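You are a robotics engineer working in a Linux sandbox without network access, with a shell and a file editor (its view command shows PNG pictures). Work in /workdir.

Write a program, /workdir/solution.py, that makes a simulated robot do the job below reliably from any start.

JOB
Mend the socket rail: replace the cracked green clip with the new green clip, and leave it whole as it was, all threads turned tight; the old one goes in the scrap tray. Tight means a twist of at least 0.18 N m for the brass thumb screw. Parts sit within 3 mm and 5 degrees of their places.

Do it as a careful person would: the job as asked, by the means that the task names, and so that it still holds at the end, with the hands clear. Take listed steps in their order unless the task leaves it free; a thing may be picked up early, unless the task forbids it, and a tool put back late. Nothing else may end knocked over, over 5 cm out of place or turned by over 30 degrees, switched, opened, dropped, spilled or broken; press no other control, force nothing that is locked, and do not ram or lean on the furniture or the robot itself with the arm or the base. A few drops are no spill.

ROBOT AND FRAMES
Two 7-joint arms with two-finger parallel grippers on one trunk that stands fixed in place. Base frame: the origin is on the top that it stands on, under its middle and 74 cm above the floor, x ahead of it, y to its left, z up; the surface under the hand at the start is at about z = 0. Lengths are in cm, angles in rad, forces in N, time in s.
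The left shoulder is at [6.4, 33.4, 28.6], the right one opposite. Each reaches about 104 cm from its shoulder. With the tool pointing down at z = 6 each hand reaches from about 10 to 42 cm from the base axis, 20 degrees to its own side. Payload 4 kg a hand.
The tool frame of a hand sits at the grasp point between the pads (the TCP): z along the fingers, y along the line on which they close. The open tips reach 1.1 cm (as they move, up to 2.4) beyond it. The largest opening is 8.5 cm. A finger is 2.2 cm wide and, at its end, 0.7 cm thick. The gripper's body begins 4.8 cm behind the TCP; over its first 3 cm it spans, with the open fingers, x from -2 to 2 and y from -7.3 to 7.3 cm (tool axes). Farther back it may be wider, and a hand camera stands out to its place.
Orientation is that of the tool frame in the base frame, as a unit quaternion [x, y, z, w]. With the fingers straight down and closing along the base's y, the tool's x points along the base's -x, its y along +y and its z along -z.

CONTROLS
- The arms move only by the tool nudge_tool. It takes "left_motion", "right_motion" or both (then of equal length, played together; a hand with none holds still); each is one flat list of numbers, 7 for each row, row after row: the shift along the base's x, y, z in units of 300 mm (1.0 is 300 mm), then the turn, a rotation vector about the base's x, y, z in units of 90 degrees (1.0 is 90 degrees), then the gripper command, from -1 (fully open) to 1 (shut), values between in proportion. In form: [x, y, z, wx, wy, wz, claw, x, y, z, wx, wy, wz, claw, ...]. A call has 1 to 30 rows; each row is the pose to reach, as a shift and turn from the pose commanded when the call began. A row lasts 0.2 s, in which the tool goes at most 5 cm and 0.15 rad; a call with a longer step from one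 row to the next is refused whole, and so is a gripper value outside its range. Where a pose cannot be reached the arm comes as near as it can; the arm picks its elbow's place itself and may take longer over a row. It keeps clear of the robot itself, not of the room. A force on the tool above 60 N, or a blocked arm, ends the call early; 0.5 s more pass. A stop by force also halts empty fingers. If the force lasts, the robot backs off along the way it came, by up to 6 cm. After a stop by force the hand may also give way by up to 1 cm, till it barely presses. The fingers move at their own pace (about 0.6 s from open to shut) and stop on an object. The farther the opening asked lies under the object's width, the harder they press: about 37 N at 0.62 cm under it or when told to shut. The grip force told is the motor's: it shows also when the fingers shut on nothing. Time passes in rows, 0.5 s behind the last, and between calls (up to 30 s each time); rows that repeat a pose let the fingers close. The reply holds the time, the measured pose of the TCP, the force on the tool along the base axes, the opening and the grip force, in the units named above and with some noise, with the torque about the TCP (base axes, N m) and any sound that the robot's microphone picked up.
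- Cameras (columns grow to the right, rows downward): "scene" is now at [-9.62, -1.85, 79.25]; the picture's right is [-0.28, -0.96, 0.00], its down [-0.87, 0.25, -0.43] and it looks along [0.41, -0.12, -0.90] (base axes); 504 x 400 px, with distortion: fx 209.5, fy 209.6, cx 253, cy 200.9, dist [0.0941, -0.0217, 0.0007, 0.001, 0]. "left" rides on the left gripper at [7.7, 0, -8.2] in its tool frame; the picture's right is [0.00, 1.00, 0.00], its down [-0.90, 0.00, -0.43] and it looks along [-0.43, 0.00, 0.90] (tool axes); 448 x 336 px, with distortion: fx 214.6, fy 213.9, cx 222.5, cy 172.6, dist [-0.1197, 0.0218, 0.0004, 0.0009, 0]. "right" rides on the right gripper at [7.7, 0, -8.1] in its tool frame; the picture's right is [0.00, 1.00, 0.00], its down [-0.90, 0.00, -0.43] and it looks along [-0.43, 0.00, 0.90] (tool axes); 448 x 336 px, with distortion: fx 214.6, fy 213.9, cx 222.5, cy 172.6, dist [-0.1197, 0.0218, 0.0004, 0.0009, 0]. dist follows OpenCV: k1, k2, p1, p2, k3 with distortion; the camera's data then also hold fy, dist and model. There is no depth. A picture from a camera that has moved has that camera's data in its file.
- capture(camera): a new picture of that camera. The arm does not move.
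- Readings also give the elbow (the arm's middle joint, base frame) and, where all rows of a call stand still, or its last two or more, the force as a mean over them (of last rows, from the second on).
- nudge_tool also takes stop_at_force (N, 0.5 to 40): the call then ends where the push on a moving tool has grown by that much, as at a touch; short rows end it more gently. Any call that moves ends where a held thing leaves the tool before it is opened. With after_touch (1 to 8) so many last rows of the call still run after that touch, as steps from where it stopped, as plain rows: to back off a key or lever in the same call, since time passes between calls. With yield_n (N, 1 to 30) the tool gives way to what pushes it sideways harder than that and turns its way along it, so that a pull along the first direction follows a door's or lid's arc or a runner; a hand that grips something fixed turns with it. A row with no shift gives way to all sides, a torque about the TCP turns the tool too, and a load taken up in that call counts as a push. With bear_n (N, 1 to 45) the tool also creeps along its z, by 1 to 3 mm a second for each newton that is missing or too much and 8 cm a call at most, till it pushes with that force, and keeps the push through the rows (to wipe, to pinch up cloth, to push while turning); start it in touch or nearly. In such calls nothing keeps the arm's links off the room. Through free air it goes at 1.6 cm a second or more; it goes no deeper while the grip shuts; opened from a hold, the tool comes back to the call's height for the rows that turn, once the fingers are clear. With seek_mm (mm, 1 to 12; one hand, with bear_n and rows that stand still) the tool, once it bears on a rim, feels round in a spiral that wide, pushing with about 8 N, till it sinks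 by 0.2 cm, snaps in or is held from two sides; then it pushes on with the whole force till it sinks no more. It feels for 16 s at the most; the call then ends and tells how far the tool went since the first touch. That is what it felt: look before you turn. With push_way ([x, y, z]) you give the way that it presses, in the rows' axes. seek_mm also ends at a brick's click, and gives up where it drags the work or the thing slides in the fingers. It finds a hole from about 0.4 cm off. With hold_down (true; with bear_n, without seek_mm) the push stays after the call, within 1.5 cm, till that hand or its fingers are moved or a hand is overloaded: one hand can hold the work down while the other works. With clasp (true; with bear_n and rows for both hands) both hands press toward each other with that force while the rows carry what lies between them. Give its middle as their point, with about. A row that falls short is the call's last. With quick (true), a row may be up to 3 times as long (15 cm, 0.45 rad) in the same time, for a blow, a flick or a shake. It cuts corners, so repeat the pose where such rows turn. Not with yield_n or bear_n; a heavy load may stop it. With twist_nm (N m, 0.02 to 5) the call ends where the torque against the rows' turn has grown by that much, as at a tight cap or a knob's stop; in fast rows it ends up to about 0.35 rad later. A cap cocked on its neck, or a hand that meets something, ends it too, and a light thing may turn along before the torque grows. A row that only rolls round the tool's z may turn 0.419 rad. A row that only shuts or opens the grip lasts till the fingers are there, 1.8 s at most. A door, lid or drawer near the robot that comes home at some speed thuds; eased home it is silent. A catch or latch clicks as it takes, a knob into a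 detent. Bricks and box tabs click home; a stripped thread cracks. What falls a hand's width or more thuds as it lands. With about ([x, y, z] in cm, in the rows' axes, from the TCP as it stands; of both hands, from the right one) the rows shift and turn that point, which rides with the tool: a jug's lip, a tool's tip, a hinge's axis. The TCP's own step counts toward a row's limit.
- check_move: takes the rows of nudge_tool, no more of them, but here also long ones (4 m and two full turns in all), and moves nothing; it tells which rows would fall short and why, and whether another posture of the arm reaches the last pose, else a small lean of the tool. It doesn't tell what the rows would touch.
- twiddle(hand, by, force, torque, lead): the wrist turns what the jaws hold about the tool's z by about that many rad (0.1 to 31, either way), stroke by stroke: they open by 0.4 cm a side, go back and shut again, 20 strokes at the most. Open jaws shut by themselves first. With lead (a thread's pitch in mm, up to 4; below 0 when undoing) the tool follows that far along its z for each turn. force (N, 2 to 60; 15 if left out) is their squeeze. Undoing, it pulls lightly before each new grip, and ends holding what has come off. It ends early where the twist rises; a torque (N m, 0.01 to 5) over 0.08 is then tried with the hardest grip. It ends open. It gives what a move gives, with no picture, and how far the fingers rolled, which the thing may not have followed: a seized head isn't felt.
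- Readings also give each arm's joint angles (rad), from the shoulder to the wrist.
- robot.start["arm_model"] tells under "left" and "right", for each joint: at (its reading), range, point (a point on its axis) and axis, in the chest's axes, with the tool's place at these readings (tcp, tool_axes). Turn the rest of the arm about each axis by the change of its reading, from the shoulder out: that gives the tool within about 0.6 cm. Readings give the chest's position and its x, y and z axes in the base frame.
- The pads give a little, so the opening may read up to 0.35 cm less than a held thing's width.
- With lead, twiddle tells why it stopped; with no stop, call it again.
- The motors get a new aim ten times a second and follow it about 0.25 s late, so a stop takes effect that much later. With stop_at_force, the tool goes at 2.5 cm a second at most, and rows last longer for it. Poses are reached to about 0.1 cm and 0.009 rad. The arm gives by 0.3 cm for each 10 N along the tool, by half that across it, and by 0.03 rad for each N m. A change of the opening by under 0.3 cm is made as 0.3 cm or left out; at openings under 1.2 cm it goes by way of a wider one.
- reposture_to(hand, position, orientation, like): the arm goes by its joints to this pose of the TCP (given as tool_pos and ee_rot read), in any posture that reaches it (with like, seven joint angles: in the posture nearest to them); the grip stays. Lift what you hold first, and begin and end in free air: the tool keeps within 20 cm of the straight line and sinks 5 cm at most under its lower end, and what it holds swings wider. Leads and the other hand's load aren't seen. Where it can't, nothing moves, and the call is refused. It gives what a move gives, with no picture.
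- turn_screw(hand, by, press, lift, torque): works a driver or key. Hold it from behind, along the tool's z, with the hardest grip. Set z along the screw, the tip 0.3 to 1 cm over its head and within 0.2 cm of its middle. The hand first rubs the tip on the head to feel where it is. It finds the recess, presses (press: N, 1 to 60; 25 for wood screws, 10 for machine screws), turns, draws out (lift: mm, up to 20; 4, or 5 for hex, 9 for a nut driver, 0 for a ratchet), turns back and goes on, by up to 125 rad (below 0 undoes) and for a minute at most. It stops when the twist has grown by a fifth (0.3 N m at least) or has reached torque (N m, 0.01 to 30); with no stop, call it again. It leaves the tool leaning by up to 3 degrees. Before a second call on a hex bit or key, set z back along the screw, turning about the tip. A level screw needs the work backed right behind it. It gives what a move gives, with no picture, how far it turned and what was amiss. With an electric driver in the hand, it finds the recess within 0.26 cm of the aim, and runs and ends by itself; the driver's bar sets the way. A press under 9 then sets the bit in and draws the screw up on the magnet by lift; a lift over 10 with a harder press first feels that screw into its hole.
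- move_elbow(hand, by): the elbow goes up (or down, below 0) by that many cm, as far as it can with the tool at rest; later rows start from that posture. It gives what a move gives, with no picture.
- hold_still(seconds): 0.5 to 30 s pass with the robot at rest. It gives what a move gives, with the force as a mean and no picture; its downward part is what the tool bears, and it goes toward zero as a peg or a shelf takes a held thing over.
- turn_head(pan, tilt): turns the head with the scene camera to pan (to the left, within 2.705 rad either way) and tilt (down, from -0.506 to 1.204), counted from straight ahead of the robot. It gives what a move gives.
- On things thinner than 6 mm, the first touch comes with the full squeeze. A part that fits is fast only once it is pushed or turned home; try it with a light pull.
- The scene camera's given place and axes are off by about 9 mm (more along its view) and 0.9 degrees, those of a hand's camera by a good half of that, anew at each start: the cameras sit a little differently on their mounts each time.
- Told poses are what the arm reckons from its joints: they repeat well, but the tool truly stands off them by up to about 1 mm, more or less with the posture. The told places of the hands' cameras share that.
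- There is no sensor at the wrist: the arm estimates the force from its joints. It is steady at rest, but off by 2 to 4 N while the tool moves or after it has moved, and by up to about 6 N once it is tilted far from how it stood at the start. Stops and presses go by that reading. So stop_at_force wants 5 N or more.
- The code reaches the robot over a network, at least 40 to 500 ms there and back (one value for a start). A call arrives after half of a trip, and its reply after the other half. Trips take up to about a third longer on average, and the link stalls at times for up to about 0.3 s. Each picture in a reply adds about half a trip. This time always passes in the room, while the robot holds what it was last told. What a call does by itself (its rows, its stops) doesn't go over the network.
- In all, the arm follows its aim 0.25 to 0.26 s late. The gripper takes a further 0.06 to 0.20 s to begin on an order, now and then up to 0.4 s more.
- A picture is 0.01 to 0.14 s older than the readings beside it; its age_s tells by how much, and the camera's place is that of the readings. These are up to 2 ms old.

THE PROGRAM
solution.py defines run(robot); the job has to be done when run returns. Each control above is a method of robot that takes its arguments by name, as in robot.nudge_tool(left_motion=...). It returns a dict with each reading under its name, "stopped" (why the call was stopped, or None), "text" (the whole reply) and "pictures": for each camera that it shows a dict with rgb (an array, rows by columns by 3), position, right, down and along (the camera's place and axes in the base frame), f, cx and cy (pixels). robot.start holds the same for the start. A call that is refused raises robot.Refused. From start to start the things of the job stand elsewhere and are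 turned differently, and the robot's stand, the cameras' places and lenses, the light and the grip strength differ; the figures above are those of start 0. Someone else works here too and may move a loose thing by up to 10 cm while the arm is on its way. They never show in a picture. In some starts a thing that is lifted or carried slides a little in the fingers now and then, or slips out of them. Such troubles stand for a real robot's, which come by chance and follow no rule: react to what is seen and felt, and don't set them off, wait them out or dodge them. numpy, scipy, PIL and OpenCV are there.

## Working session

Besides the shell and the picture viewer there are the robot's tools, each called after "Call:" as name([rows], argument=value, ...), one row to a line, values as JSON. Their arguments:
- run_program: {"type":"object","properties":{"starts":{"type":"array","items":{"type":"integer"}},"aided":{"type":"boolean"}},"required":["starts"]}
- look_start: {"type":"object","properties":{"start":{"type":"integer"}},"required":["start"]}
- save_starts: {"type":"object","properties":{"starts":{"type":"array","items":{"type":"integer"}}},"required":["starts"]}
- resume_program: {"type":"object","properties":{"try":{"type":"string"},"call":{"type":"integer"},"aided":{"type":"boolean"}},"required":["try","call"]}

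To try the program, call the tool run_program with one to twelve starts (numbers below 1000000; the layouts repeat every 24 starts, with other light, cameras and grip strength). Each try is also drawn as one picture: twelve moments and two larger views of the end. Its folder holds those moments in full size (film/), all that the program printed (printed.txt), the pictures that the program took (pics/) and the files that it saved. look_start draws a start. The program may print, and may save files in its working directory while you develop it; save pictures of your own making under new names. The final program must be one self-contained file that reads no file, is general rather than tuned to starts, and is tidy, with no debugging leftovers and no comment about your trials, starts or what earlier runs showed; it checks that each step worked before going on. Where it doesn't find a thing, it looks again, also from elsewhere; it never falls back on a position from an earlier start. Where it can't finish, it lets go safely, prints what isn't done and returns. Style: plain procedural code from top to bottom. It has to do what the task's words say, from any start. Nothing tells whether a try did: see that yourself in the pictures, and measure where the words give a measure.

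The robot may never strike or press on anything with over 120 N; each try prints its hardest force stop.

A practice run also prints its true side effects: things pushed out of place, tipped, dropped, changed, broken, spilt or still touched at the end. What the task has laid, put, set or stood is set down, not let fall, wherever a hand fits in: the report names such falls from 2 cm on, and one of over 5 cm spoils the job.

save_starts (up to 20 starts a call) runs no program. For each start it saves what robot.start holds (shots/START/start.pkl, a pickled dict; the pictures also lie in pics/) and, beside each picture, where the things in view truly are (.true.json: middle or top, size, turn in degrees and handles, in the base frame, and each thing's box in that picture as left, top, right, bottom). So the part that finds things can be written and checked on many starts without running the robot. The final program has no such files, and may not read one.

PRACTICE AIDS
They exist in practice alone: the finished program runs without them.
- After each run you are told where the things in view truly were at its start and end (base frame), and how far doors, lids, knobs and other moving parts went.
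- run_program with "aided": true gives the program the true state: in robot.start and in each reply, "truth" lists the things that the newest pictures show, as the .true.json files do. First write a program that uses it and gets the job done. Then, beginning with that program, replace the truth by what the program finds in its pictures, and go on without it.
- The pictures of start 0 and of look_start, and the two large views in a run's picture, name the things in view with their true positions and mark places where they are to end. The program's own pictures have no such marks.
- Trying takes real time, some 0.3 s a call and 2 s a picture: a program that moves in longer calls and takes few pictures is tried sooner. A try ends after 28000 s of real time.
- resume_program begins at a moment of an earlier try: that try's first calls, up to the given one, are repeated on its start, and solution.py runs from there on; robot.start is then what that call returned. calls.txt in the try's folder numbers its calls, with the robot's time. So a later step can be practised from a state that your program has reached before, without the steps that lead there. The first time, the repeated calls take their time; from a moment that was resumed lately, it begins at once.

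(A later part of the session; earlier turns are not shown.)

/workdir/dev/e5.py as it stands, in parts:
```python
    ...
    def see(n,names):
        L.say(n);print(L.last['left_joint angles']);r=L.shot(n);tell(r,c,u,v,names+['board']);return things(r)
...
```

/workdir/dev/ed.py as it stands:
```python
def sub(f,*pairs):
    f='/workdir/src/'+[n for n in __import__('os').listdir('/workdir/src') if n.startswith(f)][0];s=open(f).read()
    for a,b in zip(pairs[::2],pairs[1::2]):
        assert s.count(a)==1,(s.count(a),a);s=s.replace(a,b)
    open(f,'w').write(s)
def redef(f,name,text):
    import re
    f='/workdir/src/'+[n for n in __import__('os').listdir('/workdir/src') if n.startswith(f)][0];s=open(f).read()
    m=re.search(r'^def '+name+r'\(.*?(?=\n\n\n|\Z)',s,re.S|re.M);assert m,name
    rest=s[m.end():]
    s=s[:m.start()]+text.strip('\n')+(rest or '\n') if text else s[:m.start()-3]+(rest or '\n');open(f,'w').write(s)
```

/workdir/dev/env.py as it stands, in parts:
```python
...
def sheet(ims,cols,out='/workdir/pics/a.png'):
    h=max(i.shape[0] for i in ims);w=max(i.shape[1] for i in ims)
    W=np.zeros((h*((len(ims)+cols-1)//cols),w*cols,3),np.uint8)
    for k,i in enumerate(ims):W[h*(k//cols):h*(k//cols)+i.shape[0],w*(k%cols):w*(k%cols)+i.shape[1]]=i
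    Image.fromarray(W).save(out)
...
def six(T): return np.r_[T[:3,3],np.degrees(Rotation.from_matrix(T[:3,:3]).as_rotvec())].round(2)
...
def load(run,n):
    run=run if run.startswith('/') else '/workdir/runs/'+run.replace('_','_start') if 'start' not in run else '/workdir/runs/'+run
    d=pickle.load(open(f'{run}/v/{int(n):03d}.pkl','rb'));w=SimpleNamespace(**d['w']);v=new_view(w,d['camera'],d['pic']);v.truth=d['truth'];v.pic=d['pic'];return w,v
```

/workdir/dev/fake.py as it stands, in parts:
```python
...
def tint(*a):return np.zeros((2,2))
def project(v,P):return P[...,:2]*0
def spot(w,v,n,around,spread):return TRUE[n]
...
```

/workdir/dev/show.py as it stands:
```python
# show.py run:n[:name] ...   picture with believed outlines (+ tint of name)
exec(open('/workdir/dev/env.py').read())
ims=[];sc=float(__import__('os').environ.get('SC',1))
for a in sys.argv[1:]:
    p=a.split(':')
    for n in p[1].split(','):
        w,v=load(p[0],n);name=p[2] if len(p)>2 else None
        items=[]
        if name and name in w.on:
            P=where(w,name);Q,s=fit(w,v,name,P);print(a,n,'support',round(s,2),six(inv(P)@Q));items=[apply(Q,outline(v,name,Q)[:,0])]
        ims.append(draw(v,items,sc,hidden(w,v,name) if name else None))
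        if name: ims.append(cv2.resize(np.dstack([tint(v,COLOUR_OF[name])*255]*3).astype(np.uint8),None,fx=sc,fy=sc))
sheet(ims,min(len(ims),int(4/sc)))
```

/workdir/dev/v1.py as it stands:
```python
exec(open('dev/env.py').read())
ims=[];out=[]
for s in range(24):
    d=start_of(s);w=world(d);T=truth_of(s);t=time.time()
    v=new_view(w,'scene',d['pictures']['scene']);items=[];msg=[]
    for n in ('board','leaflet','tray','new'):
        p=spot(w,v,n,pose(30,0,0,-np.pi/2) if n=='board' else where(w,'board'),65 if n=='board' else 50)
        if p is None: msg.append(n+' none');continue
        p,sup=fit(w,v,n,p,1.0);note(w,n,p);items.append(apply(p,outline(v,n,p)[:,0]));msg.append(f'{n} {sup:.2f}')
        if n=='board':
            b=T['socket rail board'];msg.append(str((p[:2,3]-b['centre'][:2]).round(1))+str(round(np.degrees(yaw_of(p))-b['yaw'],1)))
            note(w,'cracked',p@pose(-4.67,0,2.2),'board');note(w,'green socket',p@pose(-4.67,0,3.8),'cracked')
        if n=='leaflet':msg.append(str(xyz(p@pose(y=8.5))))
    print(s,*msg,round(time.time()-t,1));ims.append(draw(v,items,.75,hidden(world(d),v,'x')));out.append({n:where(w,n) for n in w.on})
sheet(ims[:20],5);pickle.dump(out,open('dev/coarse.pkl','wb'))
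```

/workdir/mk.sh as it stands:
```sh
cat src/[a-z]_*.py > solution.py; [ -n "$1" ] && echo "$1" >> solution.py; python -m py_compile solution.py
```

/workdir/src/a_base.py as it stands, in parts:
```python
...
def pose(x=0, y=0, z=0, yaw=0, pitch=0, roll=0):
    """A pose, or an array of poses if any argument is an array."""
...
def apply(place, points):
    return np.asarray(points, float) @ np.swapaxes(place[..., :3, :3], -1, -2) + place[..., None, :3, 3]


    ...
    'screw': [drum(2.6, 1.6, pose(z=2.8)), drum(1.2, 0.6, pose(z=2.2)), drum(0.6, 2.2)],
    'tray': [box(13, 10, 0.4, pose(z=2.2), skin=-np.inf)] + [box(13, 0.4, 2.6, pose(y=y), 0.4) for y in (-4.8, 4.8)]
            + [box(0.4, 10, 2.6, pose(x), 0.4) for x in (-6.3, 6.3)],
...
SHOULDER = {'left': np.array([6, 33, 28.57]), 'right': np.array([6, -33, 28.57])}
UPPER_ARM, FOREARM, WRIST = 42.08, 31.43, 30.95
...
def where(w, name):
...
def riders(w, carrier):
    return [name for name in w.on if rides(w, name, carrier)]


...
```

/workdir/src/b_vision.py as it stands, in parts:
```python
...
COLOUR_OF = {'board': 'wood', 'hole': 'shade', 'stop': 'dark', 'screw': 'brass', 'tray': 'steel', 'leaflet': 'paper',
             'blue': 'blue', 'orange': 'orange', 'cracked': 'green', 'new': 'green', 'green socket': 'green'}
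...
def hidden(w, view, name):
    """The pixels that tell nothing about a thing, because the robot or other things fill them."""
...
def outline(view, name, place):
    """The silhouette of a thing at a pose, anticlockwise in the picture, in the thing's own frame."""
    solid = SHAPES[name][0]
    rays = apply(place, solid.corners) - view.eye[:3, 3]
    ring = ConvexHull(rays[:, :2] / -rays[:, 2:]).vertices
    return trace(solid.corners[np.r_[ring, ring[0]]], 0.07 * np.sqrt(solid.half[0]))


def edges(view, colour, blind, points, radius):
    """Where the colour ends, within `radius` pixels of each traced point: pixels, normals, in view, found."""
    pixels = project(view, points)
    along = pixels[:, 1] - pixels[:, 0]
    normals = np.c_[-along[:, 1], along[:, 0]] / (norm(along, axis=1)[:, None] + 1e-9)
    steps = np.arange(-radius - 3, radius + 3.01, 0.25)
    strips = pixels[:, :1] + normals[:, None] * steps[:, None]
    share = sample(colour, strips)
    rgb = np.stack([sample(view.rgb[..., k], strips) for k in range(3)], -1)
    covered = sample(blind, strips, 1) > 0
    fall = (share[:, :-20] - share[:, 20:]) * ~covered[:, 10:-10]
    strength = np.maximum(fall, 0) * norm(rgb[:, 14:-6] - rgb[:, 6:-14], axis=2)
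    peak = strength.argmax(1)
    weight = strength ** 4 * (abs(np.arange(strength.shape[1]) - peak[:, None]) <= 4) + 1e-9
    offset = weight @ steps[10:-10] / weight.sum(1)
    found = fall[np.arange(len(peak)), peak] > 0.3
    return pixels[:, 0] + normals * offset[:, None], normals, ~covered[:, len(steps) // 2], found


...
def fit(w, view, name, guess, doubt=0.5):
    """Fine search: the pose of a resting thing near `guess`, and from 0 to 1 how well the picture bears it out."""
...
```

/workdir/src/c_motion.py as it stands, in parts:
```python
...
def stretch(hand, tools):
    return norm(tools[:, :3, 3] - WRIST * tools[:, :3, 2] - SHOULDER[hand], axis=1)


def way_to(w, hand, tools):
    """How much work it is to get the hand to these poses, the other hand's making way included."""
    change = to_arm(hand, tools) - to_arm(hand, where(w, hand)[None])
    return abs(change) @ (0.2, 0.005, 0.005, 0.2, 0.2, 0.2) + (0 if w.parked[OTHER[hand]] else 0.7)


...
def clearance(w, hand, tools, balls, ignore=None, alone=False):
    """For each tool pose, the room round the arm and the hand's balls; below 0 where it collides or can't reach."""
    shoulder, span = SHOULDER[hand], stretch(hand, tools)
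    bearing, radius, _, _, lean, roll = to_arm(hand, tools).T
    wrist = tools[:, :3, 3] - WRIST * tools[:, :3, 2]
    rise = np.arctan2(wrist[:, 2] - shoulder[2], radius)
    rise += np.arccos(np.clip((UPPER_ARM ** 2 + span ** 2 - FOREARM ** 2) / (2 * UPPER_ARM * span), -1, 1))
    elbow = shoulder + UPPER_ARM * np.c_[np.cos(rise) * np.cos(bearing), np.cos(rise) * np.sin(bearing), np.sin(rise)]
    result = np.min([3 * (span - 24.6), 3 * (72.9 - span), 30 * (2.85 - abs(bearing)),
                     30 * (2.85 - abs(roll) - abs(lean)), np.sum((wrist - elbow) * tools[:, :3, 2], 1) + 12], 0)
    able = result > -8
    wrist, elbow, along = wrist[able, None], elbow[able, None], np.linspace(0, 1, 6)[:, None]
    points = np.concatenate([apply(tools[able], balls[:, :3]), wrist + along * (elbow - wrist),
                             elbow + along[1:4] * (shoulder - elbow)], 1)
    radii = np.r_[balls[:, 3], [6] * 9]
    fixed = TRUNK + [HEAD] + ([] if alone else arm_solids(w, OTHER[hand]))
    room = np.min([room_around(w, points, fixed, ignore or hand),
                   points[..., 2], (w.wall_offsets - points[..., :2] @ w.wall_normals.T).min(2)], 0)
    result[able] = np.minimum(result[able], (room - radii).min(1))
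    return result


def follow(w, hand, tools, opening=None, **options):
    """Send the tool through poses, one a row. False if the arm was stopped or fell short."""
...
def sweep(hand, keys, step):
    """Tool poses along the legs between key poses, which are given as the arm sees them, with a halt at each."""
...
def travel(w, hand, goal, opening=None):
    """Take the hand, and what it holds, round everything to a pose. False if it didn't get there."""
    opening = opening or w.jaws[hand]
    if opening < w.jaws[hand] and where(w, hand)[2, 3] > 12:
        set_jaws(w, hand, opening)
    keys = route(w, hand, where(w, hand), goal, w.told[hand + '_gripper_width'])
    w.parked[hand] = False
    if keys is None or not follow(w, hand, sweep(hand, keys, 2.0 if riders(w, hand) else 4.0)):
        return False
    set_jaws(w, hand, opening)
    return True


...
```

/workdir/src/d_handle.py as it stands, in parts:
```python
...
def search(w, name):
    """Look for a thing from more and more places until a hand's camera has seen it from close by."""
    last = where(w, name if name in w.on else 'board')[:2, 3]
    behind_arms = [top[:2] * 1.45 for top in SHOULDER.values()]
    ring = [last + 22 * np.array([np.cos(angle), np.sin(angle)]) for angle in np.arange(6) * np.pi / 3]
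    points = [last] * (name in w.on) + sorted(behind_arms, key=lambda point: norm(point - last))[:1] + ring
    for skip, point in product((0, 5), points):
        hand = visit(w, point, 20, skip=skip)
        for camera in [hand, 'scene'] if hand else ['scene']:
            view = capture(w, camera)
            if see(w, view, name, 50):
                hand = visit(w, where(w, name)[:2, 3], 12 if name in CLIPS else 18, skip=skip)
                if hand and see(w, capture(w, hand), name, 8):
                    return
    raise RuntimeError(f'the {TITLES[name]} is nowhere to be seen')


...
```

View /workdir/pics/a.png

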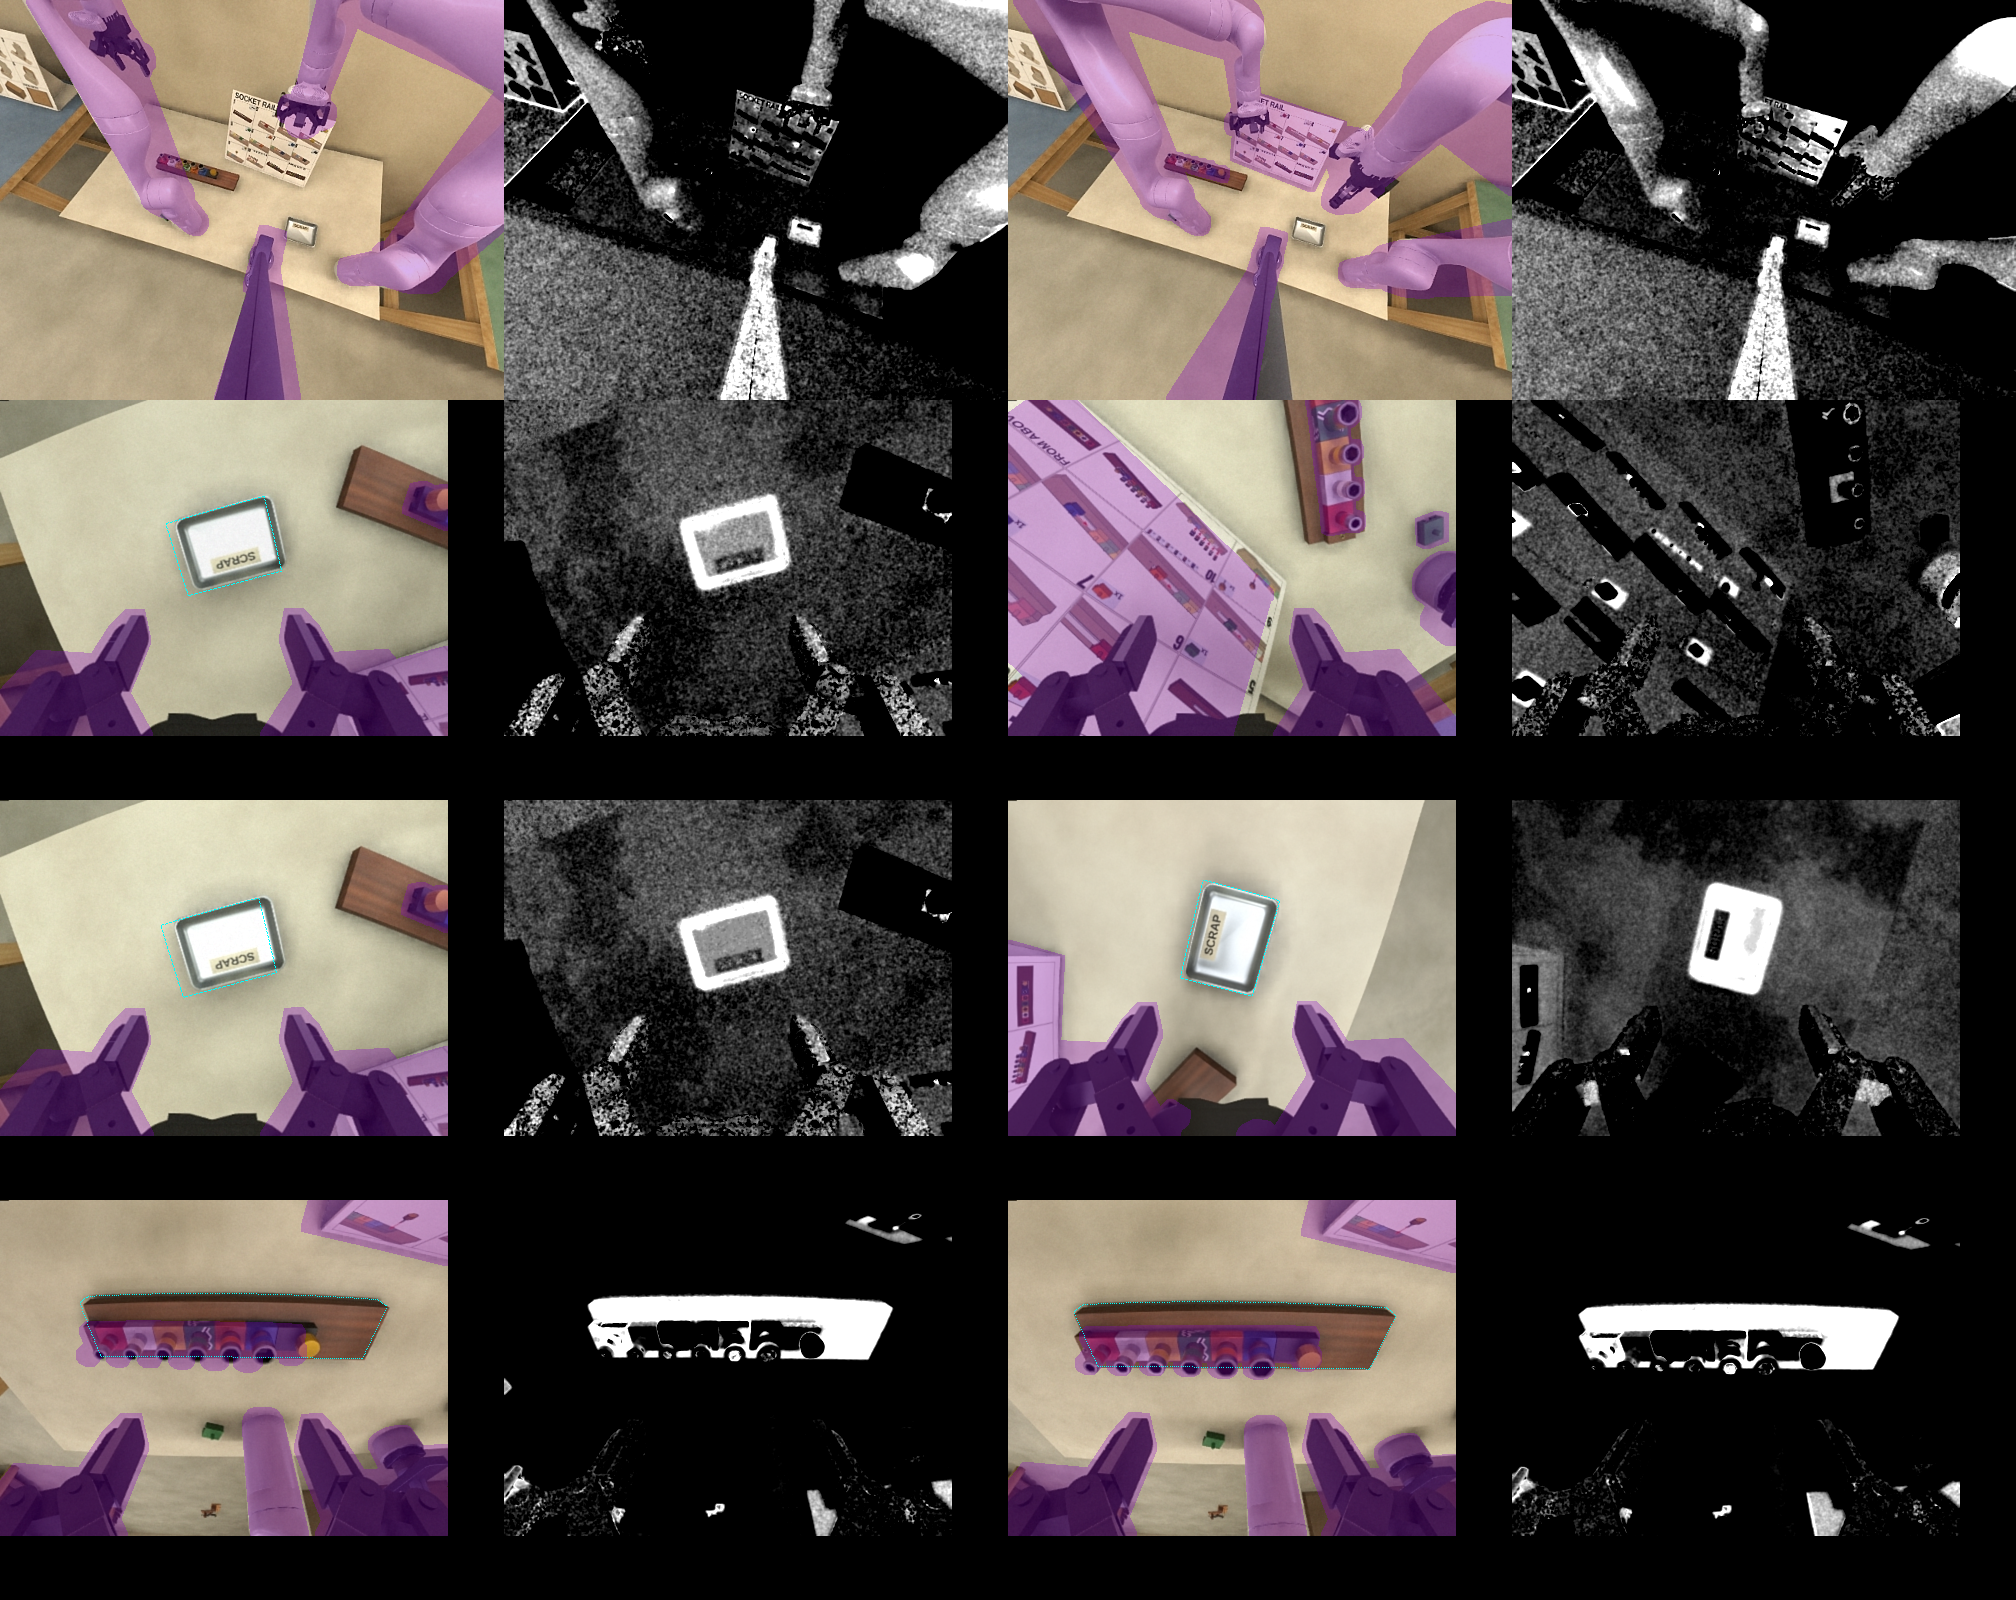

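```bash
cd /workdir && grep '   #' runs/009_start12/log.txt | cut -c1-120 | sed -n 1,20p; grep -n -B1 -A2 move_elbow dev/e5.py; grep -n elbow runs/008_start9/calls.txt -B1 -A1 | cut -c1-200; python - <<'E'
exec(open('dev/ed.py').read())
sub('b',"""    strength = np.maximum(fall, 0) * norm(rgb[:, 14:-6] - rgb[:, 6:-14], axis=2)
    peak = strength.argmax(1)
    weight = strength ** 4 * (abs(np.arange(strength.shape[1]) - peak[:, None]) <= 4) + 1e-9
""","""    slope = norm(rgb[:, 14:-6] - rgb[:, 6:-14], axis=2)
    peak = np.argmax(fall ** 5 * slope, 1)
    window = abs(np.arange(fall.shape[1]) - peak[:, None]) <= 8
    peak = np.argmax(slope * window, 1)
    weight = slope ** 4 * (abs(np.arange(fall.shape[1]) - peak[:, None]) <= 4) + 1e-9
""","found = fall[np.arange(len(peak)), peak] > 0.3","found = np.max(fall * window, 1) > 0.3")
sub('d',"if see(w, view, name, 50):","if see(w, view, name, 70):")
sub('e',"        see(w, view, name, 50)","        see(w, view, name, 70)")
sub('c','''def way_to(''','''def elbow_for(hand, tools):
    """Where the elbow is at these tool poses when it stands as high as it can."""
    x, y, z = (tools[:, :3, 3] - WRIST * tools[:, :3, 2] - SHOULDER[hand]).T
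    span = stretch(hand, tools)
    rise = np.arccos(np.clip((UPPER_ARM ** 2 + span ** 2 - FOREARM ** 2) / (2 * UPPER_ARM * span), -1, 1))
    return SHOULDER[hand] + UPPER_ARM * pose(yaw=np.arctan2(y, x), pitch=-rise - np.arcsin(z / span))[:, :3, 0]


def way_to(''',"""    wrist = tools[:, :3, 3] - WRIST * tools[:, :3, 2]
    rise = np.arctan2(wrist[:, 2] - shoulder[2], radius)
    rise += np.arccos(np.clip((UPPER_ARM ** 2 + span ** 2 - FOREARM ** 2) / (2 * UPPER_ARM * span), -1, 1))
    elbow = shoulder + UPPER_ARM * np.c_[np.cos(rise) * np.cos(bearing), np.cos(rise) * np.sin(bearing), np.sin(rise)]
""","""    wrist, elbow = tools[:, :3, 3] - WRIST * tools[:, :3, 2], elbow_for(hand, tools)
""","bearing, radius, _, _, lean, roll","bearing, _, _, _, lean, roll",
"""    if keys is None or not follow(w, hand, sweep(hand, keys, 2.0 if riders(w, hand) else 4.0)):
        return False
""","""    if keys is None:
        return False
    tools = sweep(hand, keys, 2.0 if riders(w, hand) else 4.0)
    for part in np.array_split(tools, len(tools) // 16 + 1):
        if not follow(w, hand, part):
            return False
        sag = elbow_for(hand, part)[-1] - w.told[hand + '_elbow']
        if norm(sag) > 9:
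            w.told = w.robot.move_elbow(hand=hand, by=sag[2])
""")
E
python dev/show.py 009_12:10,13:tray 009_0:7:tray 009_8:4,5:board;  python dev/v1.py | cut -c1-150
```

```text
   1.1    #1 nudge l g/survey [54.08, -5.28, 34.0] f [1.4, -1.0, 0.2] w 8.53 0.0 sw5  
   2.6    #2 nudge r g/survey [43.59, -45.05, 34.02] f [-2.3, 0.0, -1.9] w 8.53 0.0 sw22  
   8.1    #4 nudge r <genexpr>/travel [8.17, -62.92, 33.97] f [-1.6, -0.3, -0.5] w 8.53 0.1 sw-13  
  13.0    #5 nudge l visit/travel [42.63, -17.28, 24.52] f [2.1, -0.8, -0.8] w 8.53 0.1 sw-9  
  16.4    #6 nudge l visit/travel [36.34, -22.71, 19.58] f [0.9, -1.5, 0.6] w 8.53 0.2 sw-16  
  20.5    #8 nudge l <genexpr>/travel [27.97, 12.5, 34.01] f [1.2, -1.2, 0.5] w 8.53 0.1 sw2  
  24.9    #9 nudge r visit/travel [37.56, -27.57, 19.58] f [-2.3, -0.5, -0.4] w 8.53 0.0 sw20  
  27.1    #11 nudge r visit/travel [37.54, -27.56, 19.58] f [-3.3, -0.8, -0.3] w 8.53 0.0 sw20  
  29.2    #13 nudge r visit/travel [36.35, -26.91, 17.83] f [-1.3, -0.7, 0.9] w 8.53 0.0 sw20  
  34.5    #15 nudge r visit/travel [20.58, -46.19, 20.47] f [-1.9, 0.2, 0.5] w 8.53 0.0 sw39  
  37.0    #16 nudge r visit/travel [13.65, -47.87, 21.36] f [-0.3, -0.1, 1.3] w 8.53 0.1 sw54  
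  42.4    #19 nudge r visit/travel [52.21, -22.53, 21.42] f [-2.1, -0.2, 0.0] w 8.53 0.1 sw62  
  46.5    #22 nudge r visit/travel [52.93, -54.17, 19.42] f [-1.1, 0.7, 0.6] w 8.53 0.1 sw65  
  51.4    #24 nudge r visit/travel [38.77, -7.86, 22.02] f [-0.2, -0.7, -0.8] w 8.53 0.0 sw50  
  56.5    #27 nudge r visit/travel [52.91, -54.09, 19.4] f [-2.6, -0.3, 0.5] w 8.53 0.0 sw64  
  61.8    #29 nudge r visit/travel [20.42, -6.1, 21.42] f [-1.2, 0.5, -1.1] w 8.53 0.0 sw45  
  64.3    #30 nudge r visit/travel [5.88, -8.99, 22.0] f [-2.0, -1.1, 0.5] w 8.53 0.0 sw48  
  69.6    #32 nudge r <genexpr>/travel [21.58, -56.68, 25.44] f [-1.2, 0.7, -0.9] w 8.53 0.1 sw4  
  71.9    #33 nudge r <genexpr>/travel [8.18, -62.87, 33.97] f [-1.0, 0.0, -0.7] w 8.53 0.0 sw5  
  75.7    #34 nudge l visit/travel [6.44, -8.97, 13.96] f [0.9, 1.0, 1.4] w 8.53 0.0 sw3  
13-    L.go(R=down(az+1.5));J('slow roll');L.go(R=down(az-1.5));J('slow roll back')
14:    L.last=robot.move_elbow(hand='left',by=30);J('elbow')
15-    repo(L,S+Z*20,down(az))
16-    L.go(L.p+et*20);J('tang');L.go(L.p+er*15);J('rad');L.go(S+Z*20);J('back')
5-5 21.5 s nudge_tool
6:6 22.5 s move_elbow
7-7 27.5 s reposture_to
009_12:10,13:tray 10 support 0.29 [-0.16  0.38  0.    0.    0.    1.05]
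009_12:10,13:tray 13 support 0.25 [-0.3   0.4   0.    0.    0.    0.71]
009_0:7:tray 7 support 0.47 [ 0.02 -0.06  0.    0.    0.   -1.17]
009_8:4,5:board 4 support 0.67 [1.16 0.96 0.   0.   0.   0.91]
009_8:4,5:board 5 support 0.74 [ 0.45  0.06  0.    0.    0.   -0.05]
0 board 1.00 [-1.6  0. ]-0.5 leaflet 0.60 [42.8, -3.19, 0.0, -46.35] tray 0.68 new 1.00 1.1
1 board 0.92 [0.4 0.1]-0.2 leaflet 0.46 [51.35, -10.49, 0.0, -48.83] tray none new 0.99 1.0
2 board 0.92 [1.8 0.8]0.9 leaflet 0.70 [45.5, -7.39, 0.0, -42.02] tray 0.77 new 1.00 0.9
3 board 0.95 [1.5 1.2]-0.1 leaflet 0.85 [49.87, 5.77, 0.0, -135.84] tray 0.68 new 0.98 0.9
4 board 0.96 [ 0.2 -1. ]-0.2 leaflet 0.73 [43.6, -12.5, 0.0, -49.54] tray 0.79 new 0.99 1.0
5 board 0.99 [-0.1 -0.3]0.6 leaflet 0.78 [48.49, 18.01, 0.0, -88.35] tray 0.67 new 1.00 0.8
6 board 0.99 [-2.5 -2.1]-0.4 leaflet 0.59 [49.15, -17.33, 0.0, -32.77] tray 0.90 new 1.00 0.7
7 board 0.98 [ 0.5 -0.1]0.6 leaflet 0.88 [50.06, -6.16, 0.0, -43.94] tray 0.70 new 1.00 0.7
8 board 1.00 [-0.5  1.7]-0.8 leaflet 0.79 [47.9, 10.61, 0.0, -98.13] tray none new none 0.6
9 board 0.96 [-1.5  0.8]-0.6 leaflet 0.78 [41.71, 4.95, 0.0, -137.17] tray 0.78 new 0.91 0.7
10 board 1.00 [ 0.4 -0. ]0.8 leaflet 0.63 [54.7, -12.14, 0.0, -35.61] tray 0.77 new 1.00 0.8
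11 board 0.99 [1.5 0.2]0.1 leaflet 0.65 [40.46, 3.98, 0.0, -45.86] tray 0.67 new 1.00 0.8
12 board 1.00 [ 0.3 -0.7]0.7 leaflet 0.58 [52.23, -7.55, 0.0, -46.59] tray none new 1.00 0.7
13 board 0.97 [0.3 0.6]0.3 leaflet 0.80 [45.3, 8.47, 0.0, -129.44] tray 0.70 new none 0.7
14 board 0.97 [0.6 2.1]0.4 leaflet 0.80 [50.66, 19.81, 0.0, -88.14] tray 0.69 new none 1.0
15 board 0.96 [ 0.9 -0.5]0.4 leaflet 0.84 [49.9, -0.03, 0.0, -83.89] tray 0.63 new 1.00 0.9
16 board 0.96 [-0.3 -0.6]0.6 leaflet 0.70 [46.28, 8.11, 0.0, -120.02] tray 0.90 new none 0.9
17 board 1.00 [ 0.6 -1.3]0.1 leaflet 0.72 [44.11, -6.8, 0.0, -45.52] tray 0.68 new 1.00 0.9
18 board 0.99 [ 0.7 -1.4]-0.2 leaflet 0.89 [51.65, 15.47, 0.0, -91.57] tray 0.68 new none 0.6
19 board 1.00 [ 1.  -0.6]-0.1 leaflet 0.70 [36.57, -2.37, 0.0, -62.33] tray 0.71 new 0.99 0.8
20 board 0.90 [1.8 2.1]0.9 leaflet 0.76 [38.3, -4.53, 0.0, -25.57] tray 0.72 new 0.99 0.7
21 board 0.90 [-2.4 -0.2]0.6 leaflet 0.67 [45.11, -8.1, 0.0, -49.77] tray 0.61 new 0.98 0.7
22 board 0.92 [2.  0.4]-0.7 leaflet 0.71 [51.15, -10.21, 0.0, -40.41] tray 0.82 new 1.00 0.8
23 board 0.96 [ 1.  -0.1]0.3 leaflet 0.56 [59.37, -17.21, 0.0, -40.44] tray 0.96 new 1.00 0.8
```

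```bash
cd /workdir && cat >> dev/env.py <<'E'
def zoom(w,v,name,P,size=760,radius=3,pad=14,both=True):
    pts=apply(P,outline(v,name,P));px=project(v,pts[:,0]);ok=(px>0).all(1)&(px<v.rgb.shape[1::-1]).all(1)
    lo=np.maximum(px[ok].min(0)-pad,0).astype(int);hi=np.minimum(px[ok].max(0)+pad,v.rgb.shape[1::-1]).astype(int);sc=max(1,int(size/(hi-lo).max()))
    t=tint(v,COLOUR_OF[name]);e,_,sh,fo=edges(v,t,hidden(w,v,name),pts,radius)[:4];out=[]
    for im in ((v.rgb/255)**.75*255,np.dstack([t*200]*3))[:1+both]:
        im=cv2.resize(im[lo[1]:hi[1],lo[0]:hi[0]].astype(np.uint8),None,fx=sc,fy=sc,interpolation=cv2.INTER_CUBIC)
        for Q,c in ((px[sh],(0,255,255)),(e[fo&sh],(255,0,255))):
            for q in (Q-lo+.5)*sc-.5: cv2.circle(im,(int(round(q[0])),int(round(q[1]))),1,c,-1)
        out.append(im)
    return out
E
python - <<'E'
exec(open('dev/env.py').read())
ims=[]
for r,n,name in (('009_12',10,'tray'),('009_0',7,'tray'),('009_8',5,'board')):
    w,v=load(r,n);g=spot(w,v,name,where(w,name),8);P,s=fit(w,v,name,g,.8);print(s,six(inv(g)@P));ims+=zoom(w,v,name,P,size=760 if name=='board' else 560)
sheet(ims,2)
E
```

```text
0.4689922480620155 [ 0.59 -0.12  0.    0.    0.    2.47]
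0.4108527131782946 [-0.37 -0.18  0.    0.    0.    0.37]
0.7419354838709677 [-1.01  0.54  0.    0.    0.    0.48]
```

View /workdir/pics/a.png

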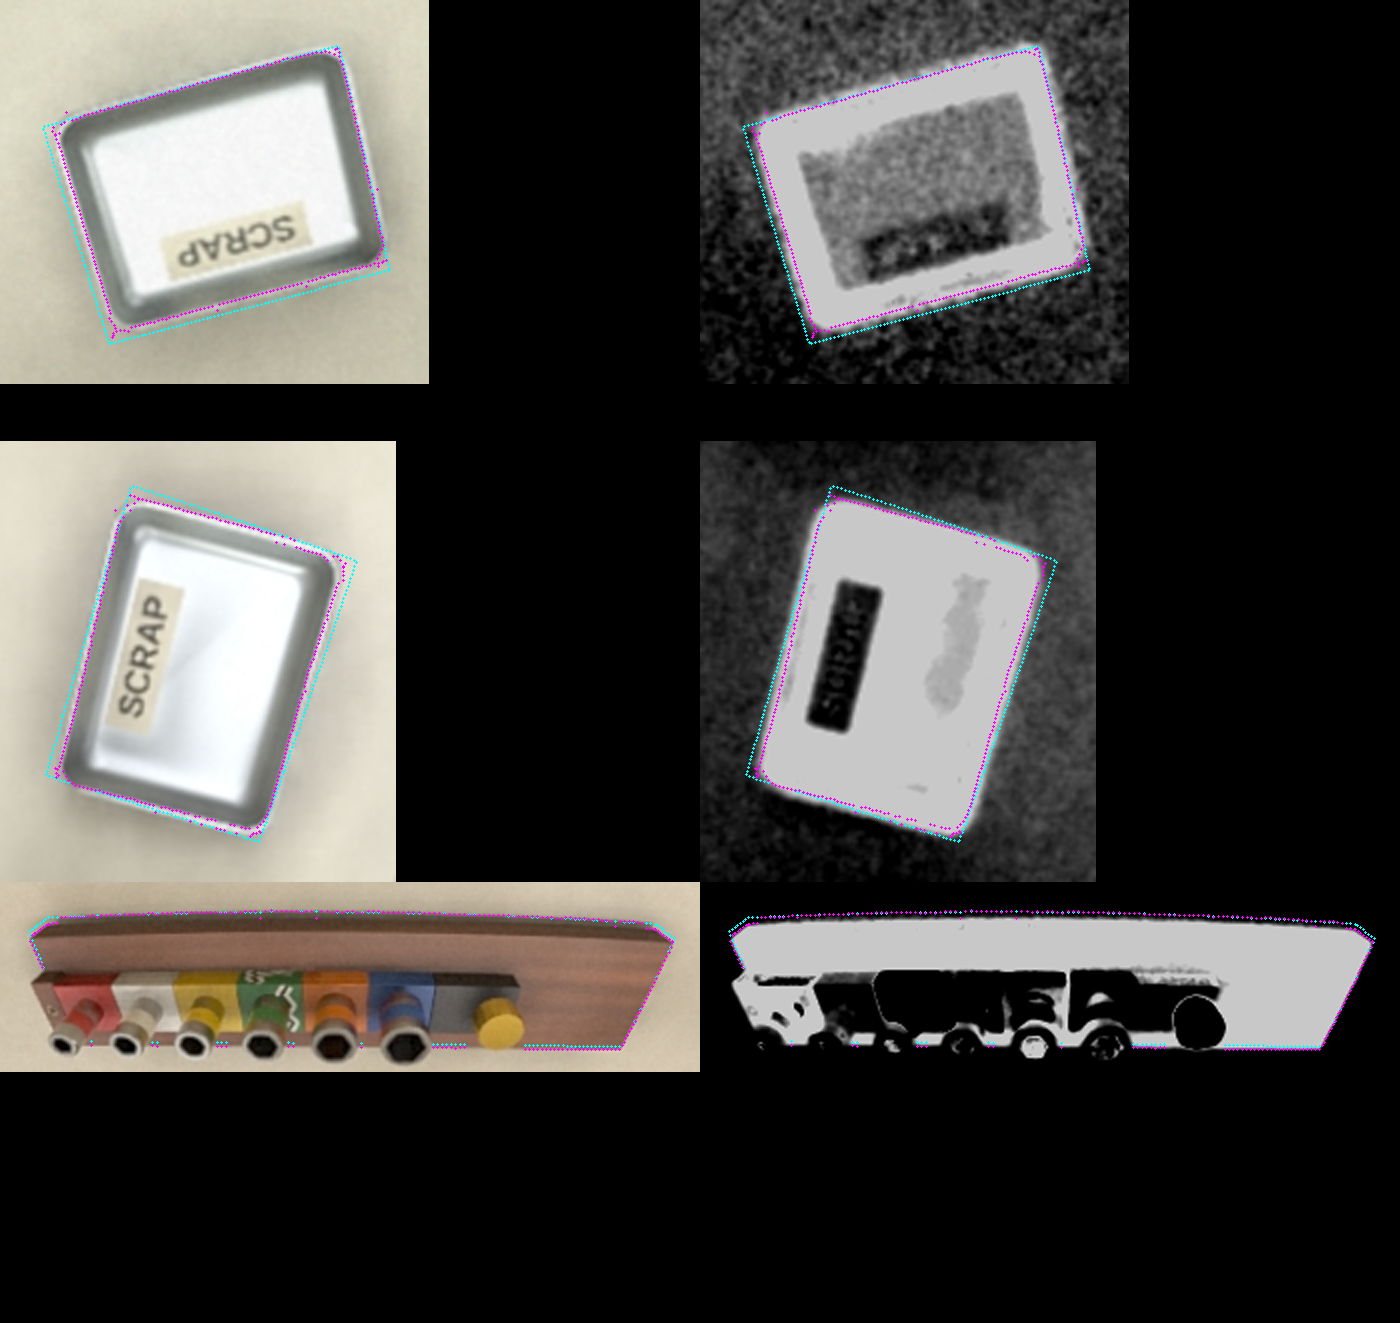

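```bash
cd /workdir && sed -i 's/box(13, 10, 0.4, pose(z=2.2), skin=-np.inf)/box(12.4, 9.4, 0.1, pose(z=2.5), skin=-np.inf)/' src/a_base.py && bash mk.sh "
def _views(w):
    for hand in HANDS:
        for s, d, skip in ((0,20,0),(5,14,3),(8,10,9),(0,18,14),(10,10,20),(5,13,26),(3,16,32)):
            if visit(w, on_rail(w, s)[:2, 3], d, [hand], skip):
                v = capture(w, hand); see(w, v, 'board', 5)
                keep = dict(w.at)
                for n in ('new','stop','screw','blue','orange','cracked','green socket','tray'): see(w, v, n); w.at = dict(keep)
STEPS=STEPS[:1]+[_step('views',_views)]"
```

```text
(no output)
```

Call:
run_program(starts=[8,12,15,13], aided=true)

```text
start 8: the program ran to its end; ended at 122 s after 53 calls; force stops 0; side effects: none; picture: runs/010_start8/film.png
truly, at the start (base frame, cm): socket rail board middle [30.0, 39.8, 1.9], turned -90.0 degrees; red clip middle [30.2, 55.9, 3.6], turned -90.0 degrees; red-banded socket middle [30.2, 55.9, 5.6], turned -90.0 degrees; white clip middle [30.1, 52.1, 3.6], turned -90.0 degrees; white-banded socket middle [30.1, 52.1, 5.6], turned -90.0 degrees; yellow clip middle [30.1, 48.3, 3.6], turned -90.0 degrees; yellow-banded socket middle [30.1, 48.3, 5.6], turned -90.0 degrees; green clip middle [5.9, 43.8, 1.4], turned -110.0 degrees; green-banded socket middle [30.1, 44.4, 5.6], turned -90.0 degrees; orange clip middle [30.0, 40.6, 3.6], turned -90.0 degrees; orange-banded socket middle [30.0, 40.6, 5.6], turned -90.0 degrees; blue clip middle [30.0, 36.8, 3.6], turned -90.0 degrees; blue-banded socket middle [30.0, 36.8, 5.6], turned -90.0 degrees; end stop middle [30.0, 32.4, 3.0], turned -90.0 degrees; brass thumb screw middle [29.9, 31.3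, 3.8], turned -90.0 degrees; cracked green clip middle [30.1, 44.4, 3.6], turned -90.0 degrees
truly, at the end (base frame, cm): socket rail board middle [30.0, 39.8, 1.9], turned -90.0 degrees; red clip middle [30.2, 55.9, 3.6], turned -90.0 degrees; red-banded socket middle [30.2, 55.9, 5.6], turned -90.0 degrees; white clip middle [30.1, 52.1, 3.6], turned -90.0 degrees; white-banded socket middle [30.1, 52.1, 5.6], turned -90.0 degrees; yellow clip middle [30.1, 48.3, 3.6], turned -90.0 degrees; yellow-banded socket middle [30.1, 48.3, 5.6], turned -90.0 degrees; green clip middle [5.9, 43.8, 1.4], turned -110.0 degrees; green-banded socket middle [30.1, 44.4, 5.6], turned -90.0 degrees; orange clip middle [30.0, 40.6, 3.6], turned -90.0 degrees; orange-banded socket middle [30.0, 40.6, 5.6], turned -90.0 degrees; blue clip middle [30.0, 36.8, 3.6], turned -90.0 degrees; blue-banded socket middle [30.0, 36.8, 5.6], turned -90.0 degrees; end stop middle [30.0, 32.4, 3.0], turned -90.0 degrees; brass thumb screw middle [29.9, 31.3, 3.8], turned -90.0 degrees; cracked green clip middle [30.1, 44.4, 3.6], turned -90.0 degrees
The socket rail is mended.

start 12: the program ran to its end; ended at 169 s after 82 calls; force stops 0; side effects: none; picture: runs/010_start12/film.png
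truly, at the start (base frame, cm): socket rail board middle [27.7, -26.8, 1.9], turned -76.0 degrees; red clip middle [23.8, -11.2, 3.6], turned -76.0 degrees; red-banded socket middle [23.8, -11.2, 5.6], turned -76.0 degrees; white clip middle [24.7, -14.8, 3.6], turned -76.0 degrees; white-banded socket middle [24.7, -14.8, 5.6], turned -76.0 degrees; yellow clip middle [25.6, -18.5, 3.6], turned -76.0 degrees; yellow-banded socket middle [25.6, -18.5, 5.6], turned -76.0 degrees; green clip middle [6.4, -9.0, 1.4], turned -67.0 degrees; green-banded socket middle [26.6, -22.2, 5.6], turned -76.0 degrees; orange clip middle [27.5, -25.9, 3.6], turned -76.0 degrees; orange-banded socket middle [27.5, -25.9, 5.6], turned -76.0 degrees; blue clip middle [28.5, -29.6, 3.6], turned -76.0 degrees; blue-banded socket middle [28.5, -29.6, 5.6], turned -76.0 degrees; end stop middle [29.6, -33.9, 3.0], turned -76.0 degrees; brass thumb screw middle [29.8, -35.0, 3.8], turned -76.0 degrees; cracked green clip middle [26.6, -22.2, 3.6], turned -76.0 degrees
truly, at the end (base frame, cm): socket rail board middle [27.7, -26.8, 1.9], turned -76.0 degrees; red clip middle [23.8, -11.2, 3.6], turned -76.0 degrees; red-banded socket middle [23.8, -11.2, 5.6], turned -76.0 degrees; white clip middle [24.7, -14.8, 3.6], turned -76.0 degrees; white-banded socket middle [24.7, -14.8, 5.6], turned -76.0 degrees; yellow clip middle [25.6, -18.5, 3.6], turned -76.0 degrees; yellow-banded socket middle [25.6, -18.5, 5.6], turned -76.0 degrees; green clip middle [6.4, -9.0, 1.4], turned -67.0 degrees; green-banded socket middle [26.6, -22.2, 5.6], turned -76.0 degrees; orange clip middle [27.5, -25.9, 3.6], turned -76.0 degrees; orange-banded socket middle [27.5, -25.9, 5.6], turned -76.0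 degrees; blue clip middle [28.5, -29.6, 3.6], turned -76.0 degrees; blue-banded socket middle [28.5, -29.6, 5.6], turned -76.0 degrees; end stop middle [29.6, -33.9, 3.0], turned -76.0 degrees; brass thumb screw middle [29.8, -35.0, 3.8], turned -76.0 degrees; cracked green clip middle [26.6, -22.2, 3.6], turned -76.0 degrees
The socket rail is mended.

start 15: the program ran to its end; ended at 143 s after 65 calls; force stops 0; side effects: none; picture: runs/010_start15/film.png
truly, at the start (base frame, cm): socket rail board middle [23.3, 12.4, 1.9], turned -98.0 degrees; red clip middle [25.5, 28.4, 3.6], turned -98.0 degrees; red-banded socket middle [25.5, 28.4, 5.6], turned -98.0 degrees; white clip middle [25.0, 24.6, 3.6], turned -98.0 degrees; white-banded socket middle [25.0, 24.6, 5.6], turned -98.0 degrees; yellow clip middle [24.5, 20.8, 3.6], turned -98.0 degrees; yellow-banded socket middle [24.5, 20.8, 5.6], turned -98.0 degrees; green clip middle [8.5, 10.0, 1.4], turned -85.0 degrees; green-banded socket middle [23.9, 17.1, 5.6], turned -98.0 degrees; orange clip middle [23.4, 13.3, 3.6], turned -98.0 degrees; orange-banded socket middle [23.4, 13.3, 5.6], turned -98.0 degrees; blue clip middle [22.9, 9.5, 3.6], turned -98.0 degrees; blue-banded socket middle [22.9, 9.5, 5.6], turned -98.0 degrees; end stop middle [22.2, 5.1, 3.0], turned -98.0 degrees; brass thumb screw middle [22.1, 4.0, 3.8], turned -98.0 degrees; cracked green clip middle [23.9, 17.1, 3.6], turned -98.0 degrees
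truly, at the end (base frame, cm): socket rail board middle [23.3, 12.4, 1.9], turned -98.0 degrees; red clip middle [25.5, 28.4, 3.6], turned -98.0 degrees; red-banded socket middle [25.5, 28.4, 5.6], turned -98.0 degrees; white clip middle [25.0, 24.6, 3.6], turned -98.0 degrees; white-banded socket middle [25.0, 24.6, 5.6], turned -98.0 degrees; yellow clip middle [24.5, 20.8, 3.6], turned -98.0 degrees; yellow-banded socket middle [24.5, 20.8, 5.6], turned -98.0 degrees; green clip middle [8.5, 10.0, 1.4], turned -85.0 degrees; green-banded socket middle [23.9, 17.1, 5.6], turned -98.0 degrees; orange clip middle [23.4, 13.3, 3.6], turned -98.0 degrees; orange-banded socket middle [23.4, 13.3, 5.6], turned -98.0 degrees; blue clip middle [22.9, 9.5, 3.6], turned -98.0 degrees; blue-banded socket middle [22.9, 9.5, 5.6], turned -98.0 degrees; end stop middle [22.2, 5.1, 3.0], turned -98.0 degrees; brass thumb screw middle [22.1, 4.0, 3.8], turned -98.0 degrees; cracked green clip middle [23.9, 17.1, 3.6], turned -98.0 degrees
The socket rail is mended.

start 13: the program ran to its end; ended at 157 s after 74 calls; force stops 0; side effects: none; picture: runs/010_start13/film.png
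truly, at the start (base frame, cm): socket rail board middle [35.3, 30.0, 1.9], turned -120.0 degrees; red clip middle [43.3, 44.1, 3.6], turned -120.0 degrees; red-banded socket middle [43.3, 44.1, 5.6], turned -120.0 degrees; white clip middle [41.4, 40.7, 3.6], turned -120.0 degrees; white-banded socket middle [41.4, 40.7, 5.6], turned -120.0 degrees; yellow clip middle [39.5, 37.4, 3.6], turned -120.0 degrees; yellow-banded socket middle [39.5, 37.4, 5.6], turned -120.0 degrees; green clip middle [22.6, 43.7, 1.4], turned -90.0 degrees; green-banded socket middle [37.6, 34.1, 5.6], turned -120.0 degrees; orange clip middle [35.8, 30.8, 3.6], turned -120.0 degrees; orange-banded socket middle [35.8, 30.8, 5.6], turned -120.0 degrees; blue clip middle [33.9, 27.5, 3.6], turned -120.0 degrees; blue-banded socket middle [33.9, 27.5, 5.6], turned -120.0 degrees; end stop middle [31.7, 23.6, 3.0], turned -120.0 degrees; brass thumb screw middle [31.2, 22.7, 3.8], turned -120.0 degrees; cracked green clip middle [37.6, 34.1, 3.6], turned -120.0 degrees
truly, at the end (base frame, cm): socket rail board middle [35.3, 30.0, 1.9], turned -120.0 degrees; red clip middle [43.3, 44.1, 3.6], turned -120.0 degrees; red-banded socket middle [43.3, 44.1, 5.6], turned -120.0 degrees; white clip middle [41.4, 40.7, 3.6], turned -120.0 degrees; white-banded socket middle [41.4, 40.7, 5.6], turned -120.0 degrees; yellow clip middle [39.5, 37.4, 3.6], turned -120.0 degrees; yellow-banded socket middle [39.5, 37.4, 5.6], turned -120.0 degrees; green clip middle [22.6, 43.7, 1.4], turned -90.0 degrees; green-banded socket middle [37.6, 34.1, 5.6], turned -120.0 degrees; orange clip middle [35.8, 30.8, 3.6], turned -120.0 degrees; orange-banded socket middle [35.8, 30.8, 5.6], turned -120.0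 degrees; blue clip middle [33.9, 27.5, 3.6], turned -120.0 degrees; blue-banded socket middle [33.9, 27.5, 5.6], turned -120.0 degrees; end stop middle [31.7, 23.6, 3.0], turned -120.0 degrees; brass thumb screw middle [31.2, 22.7, 3.8], turned -120.0 degrees; cracked green clip middle [37.6, 34.1, 3.6], turned -120.0 degrees
The socket rail is mended.
```

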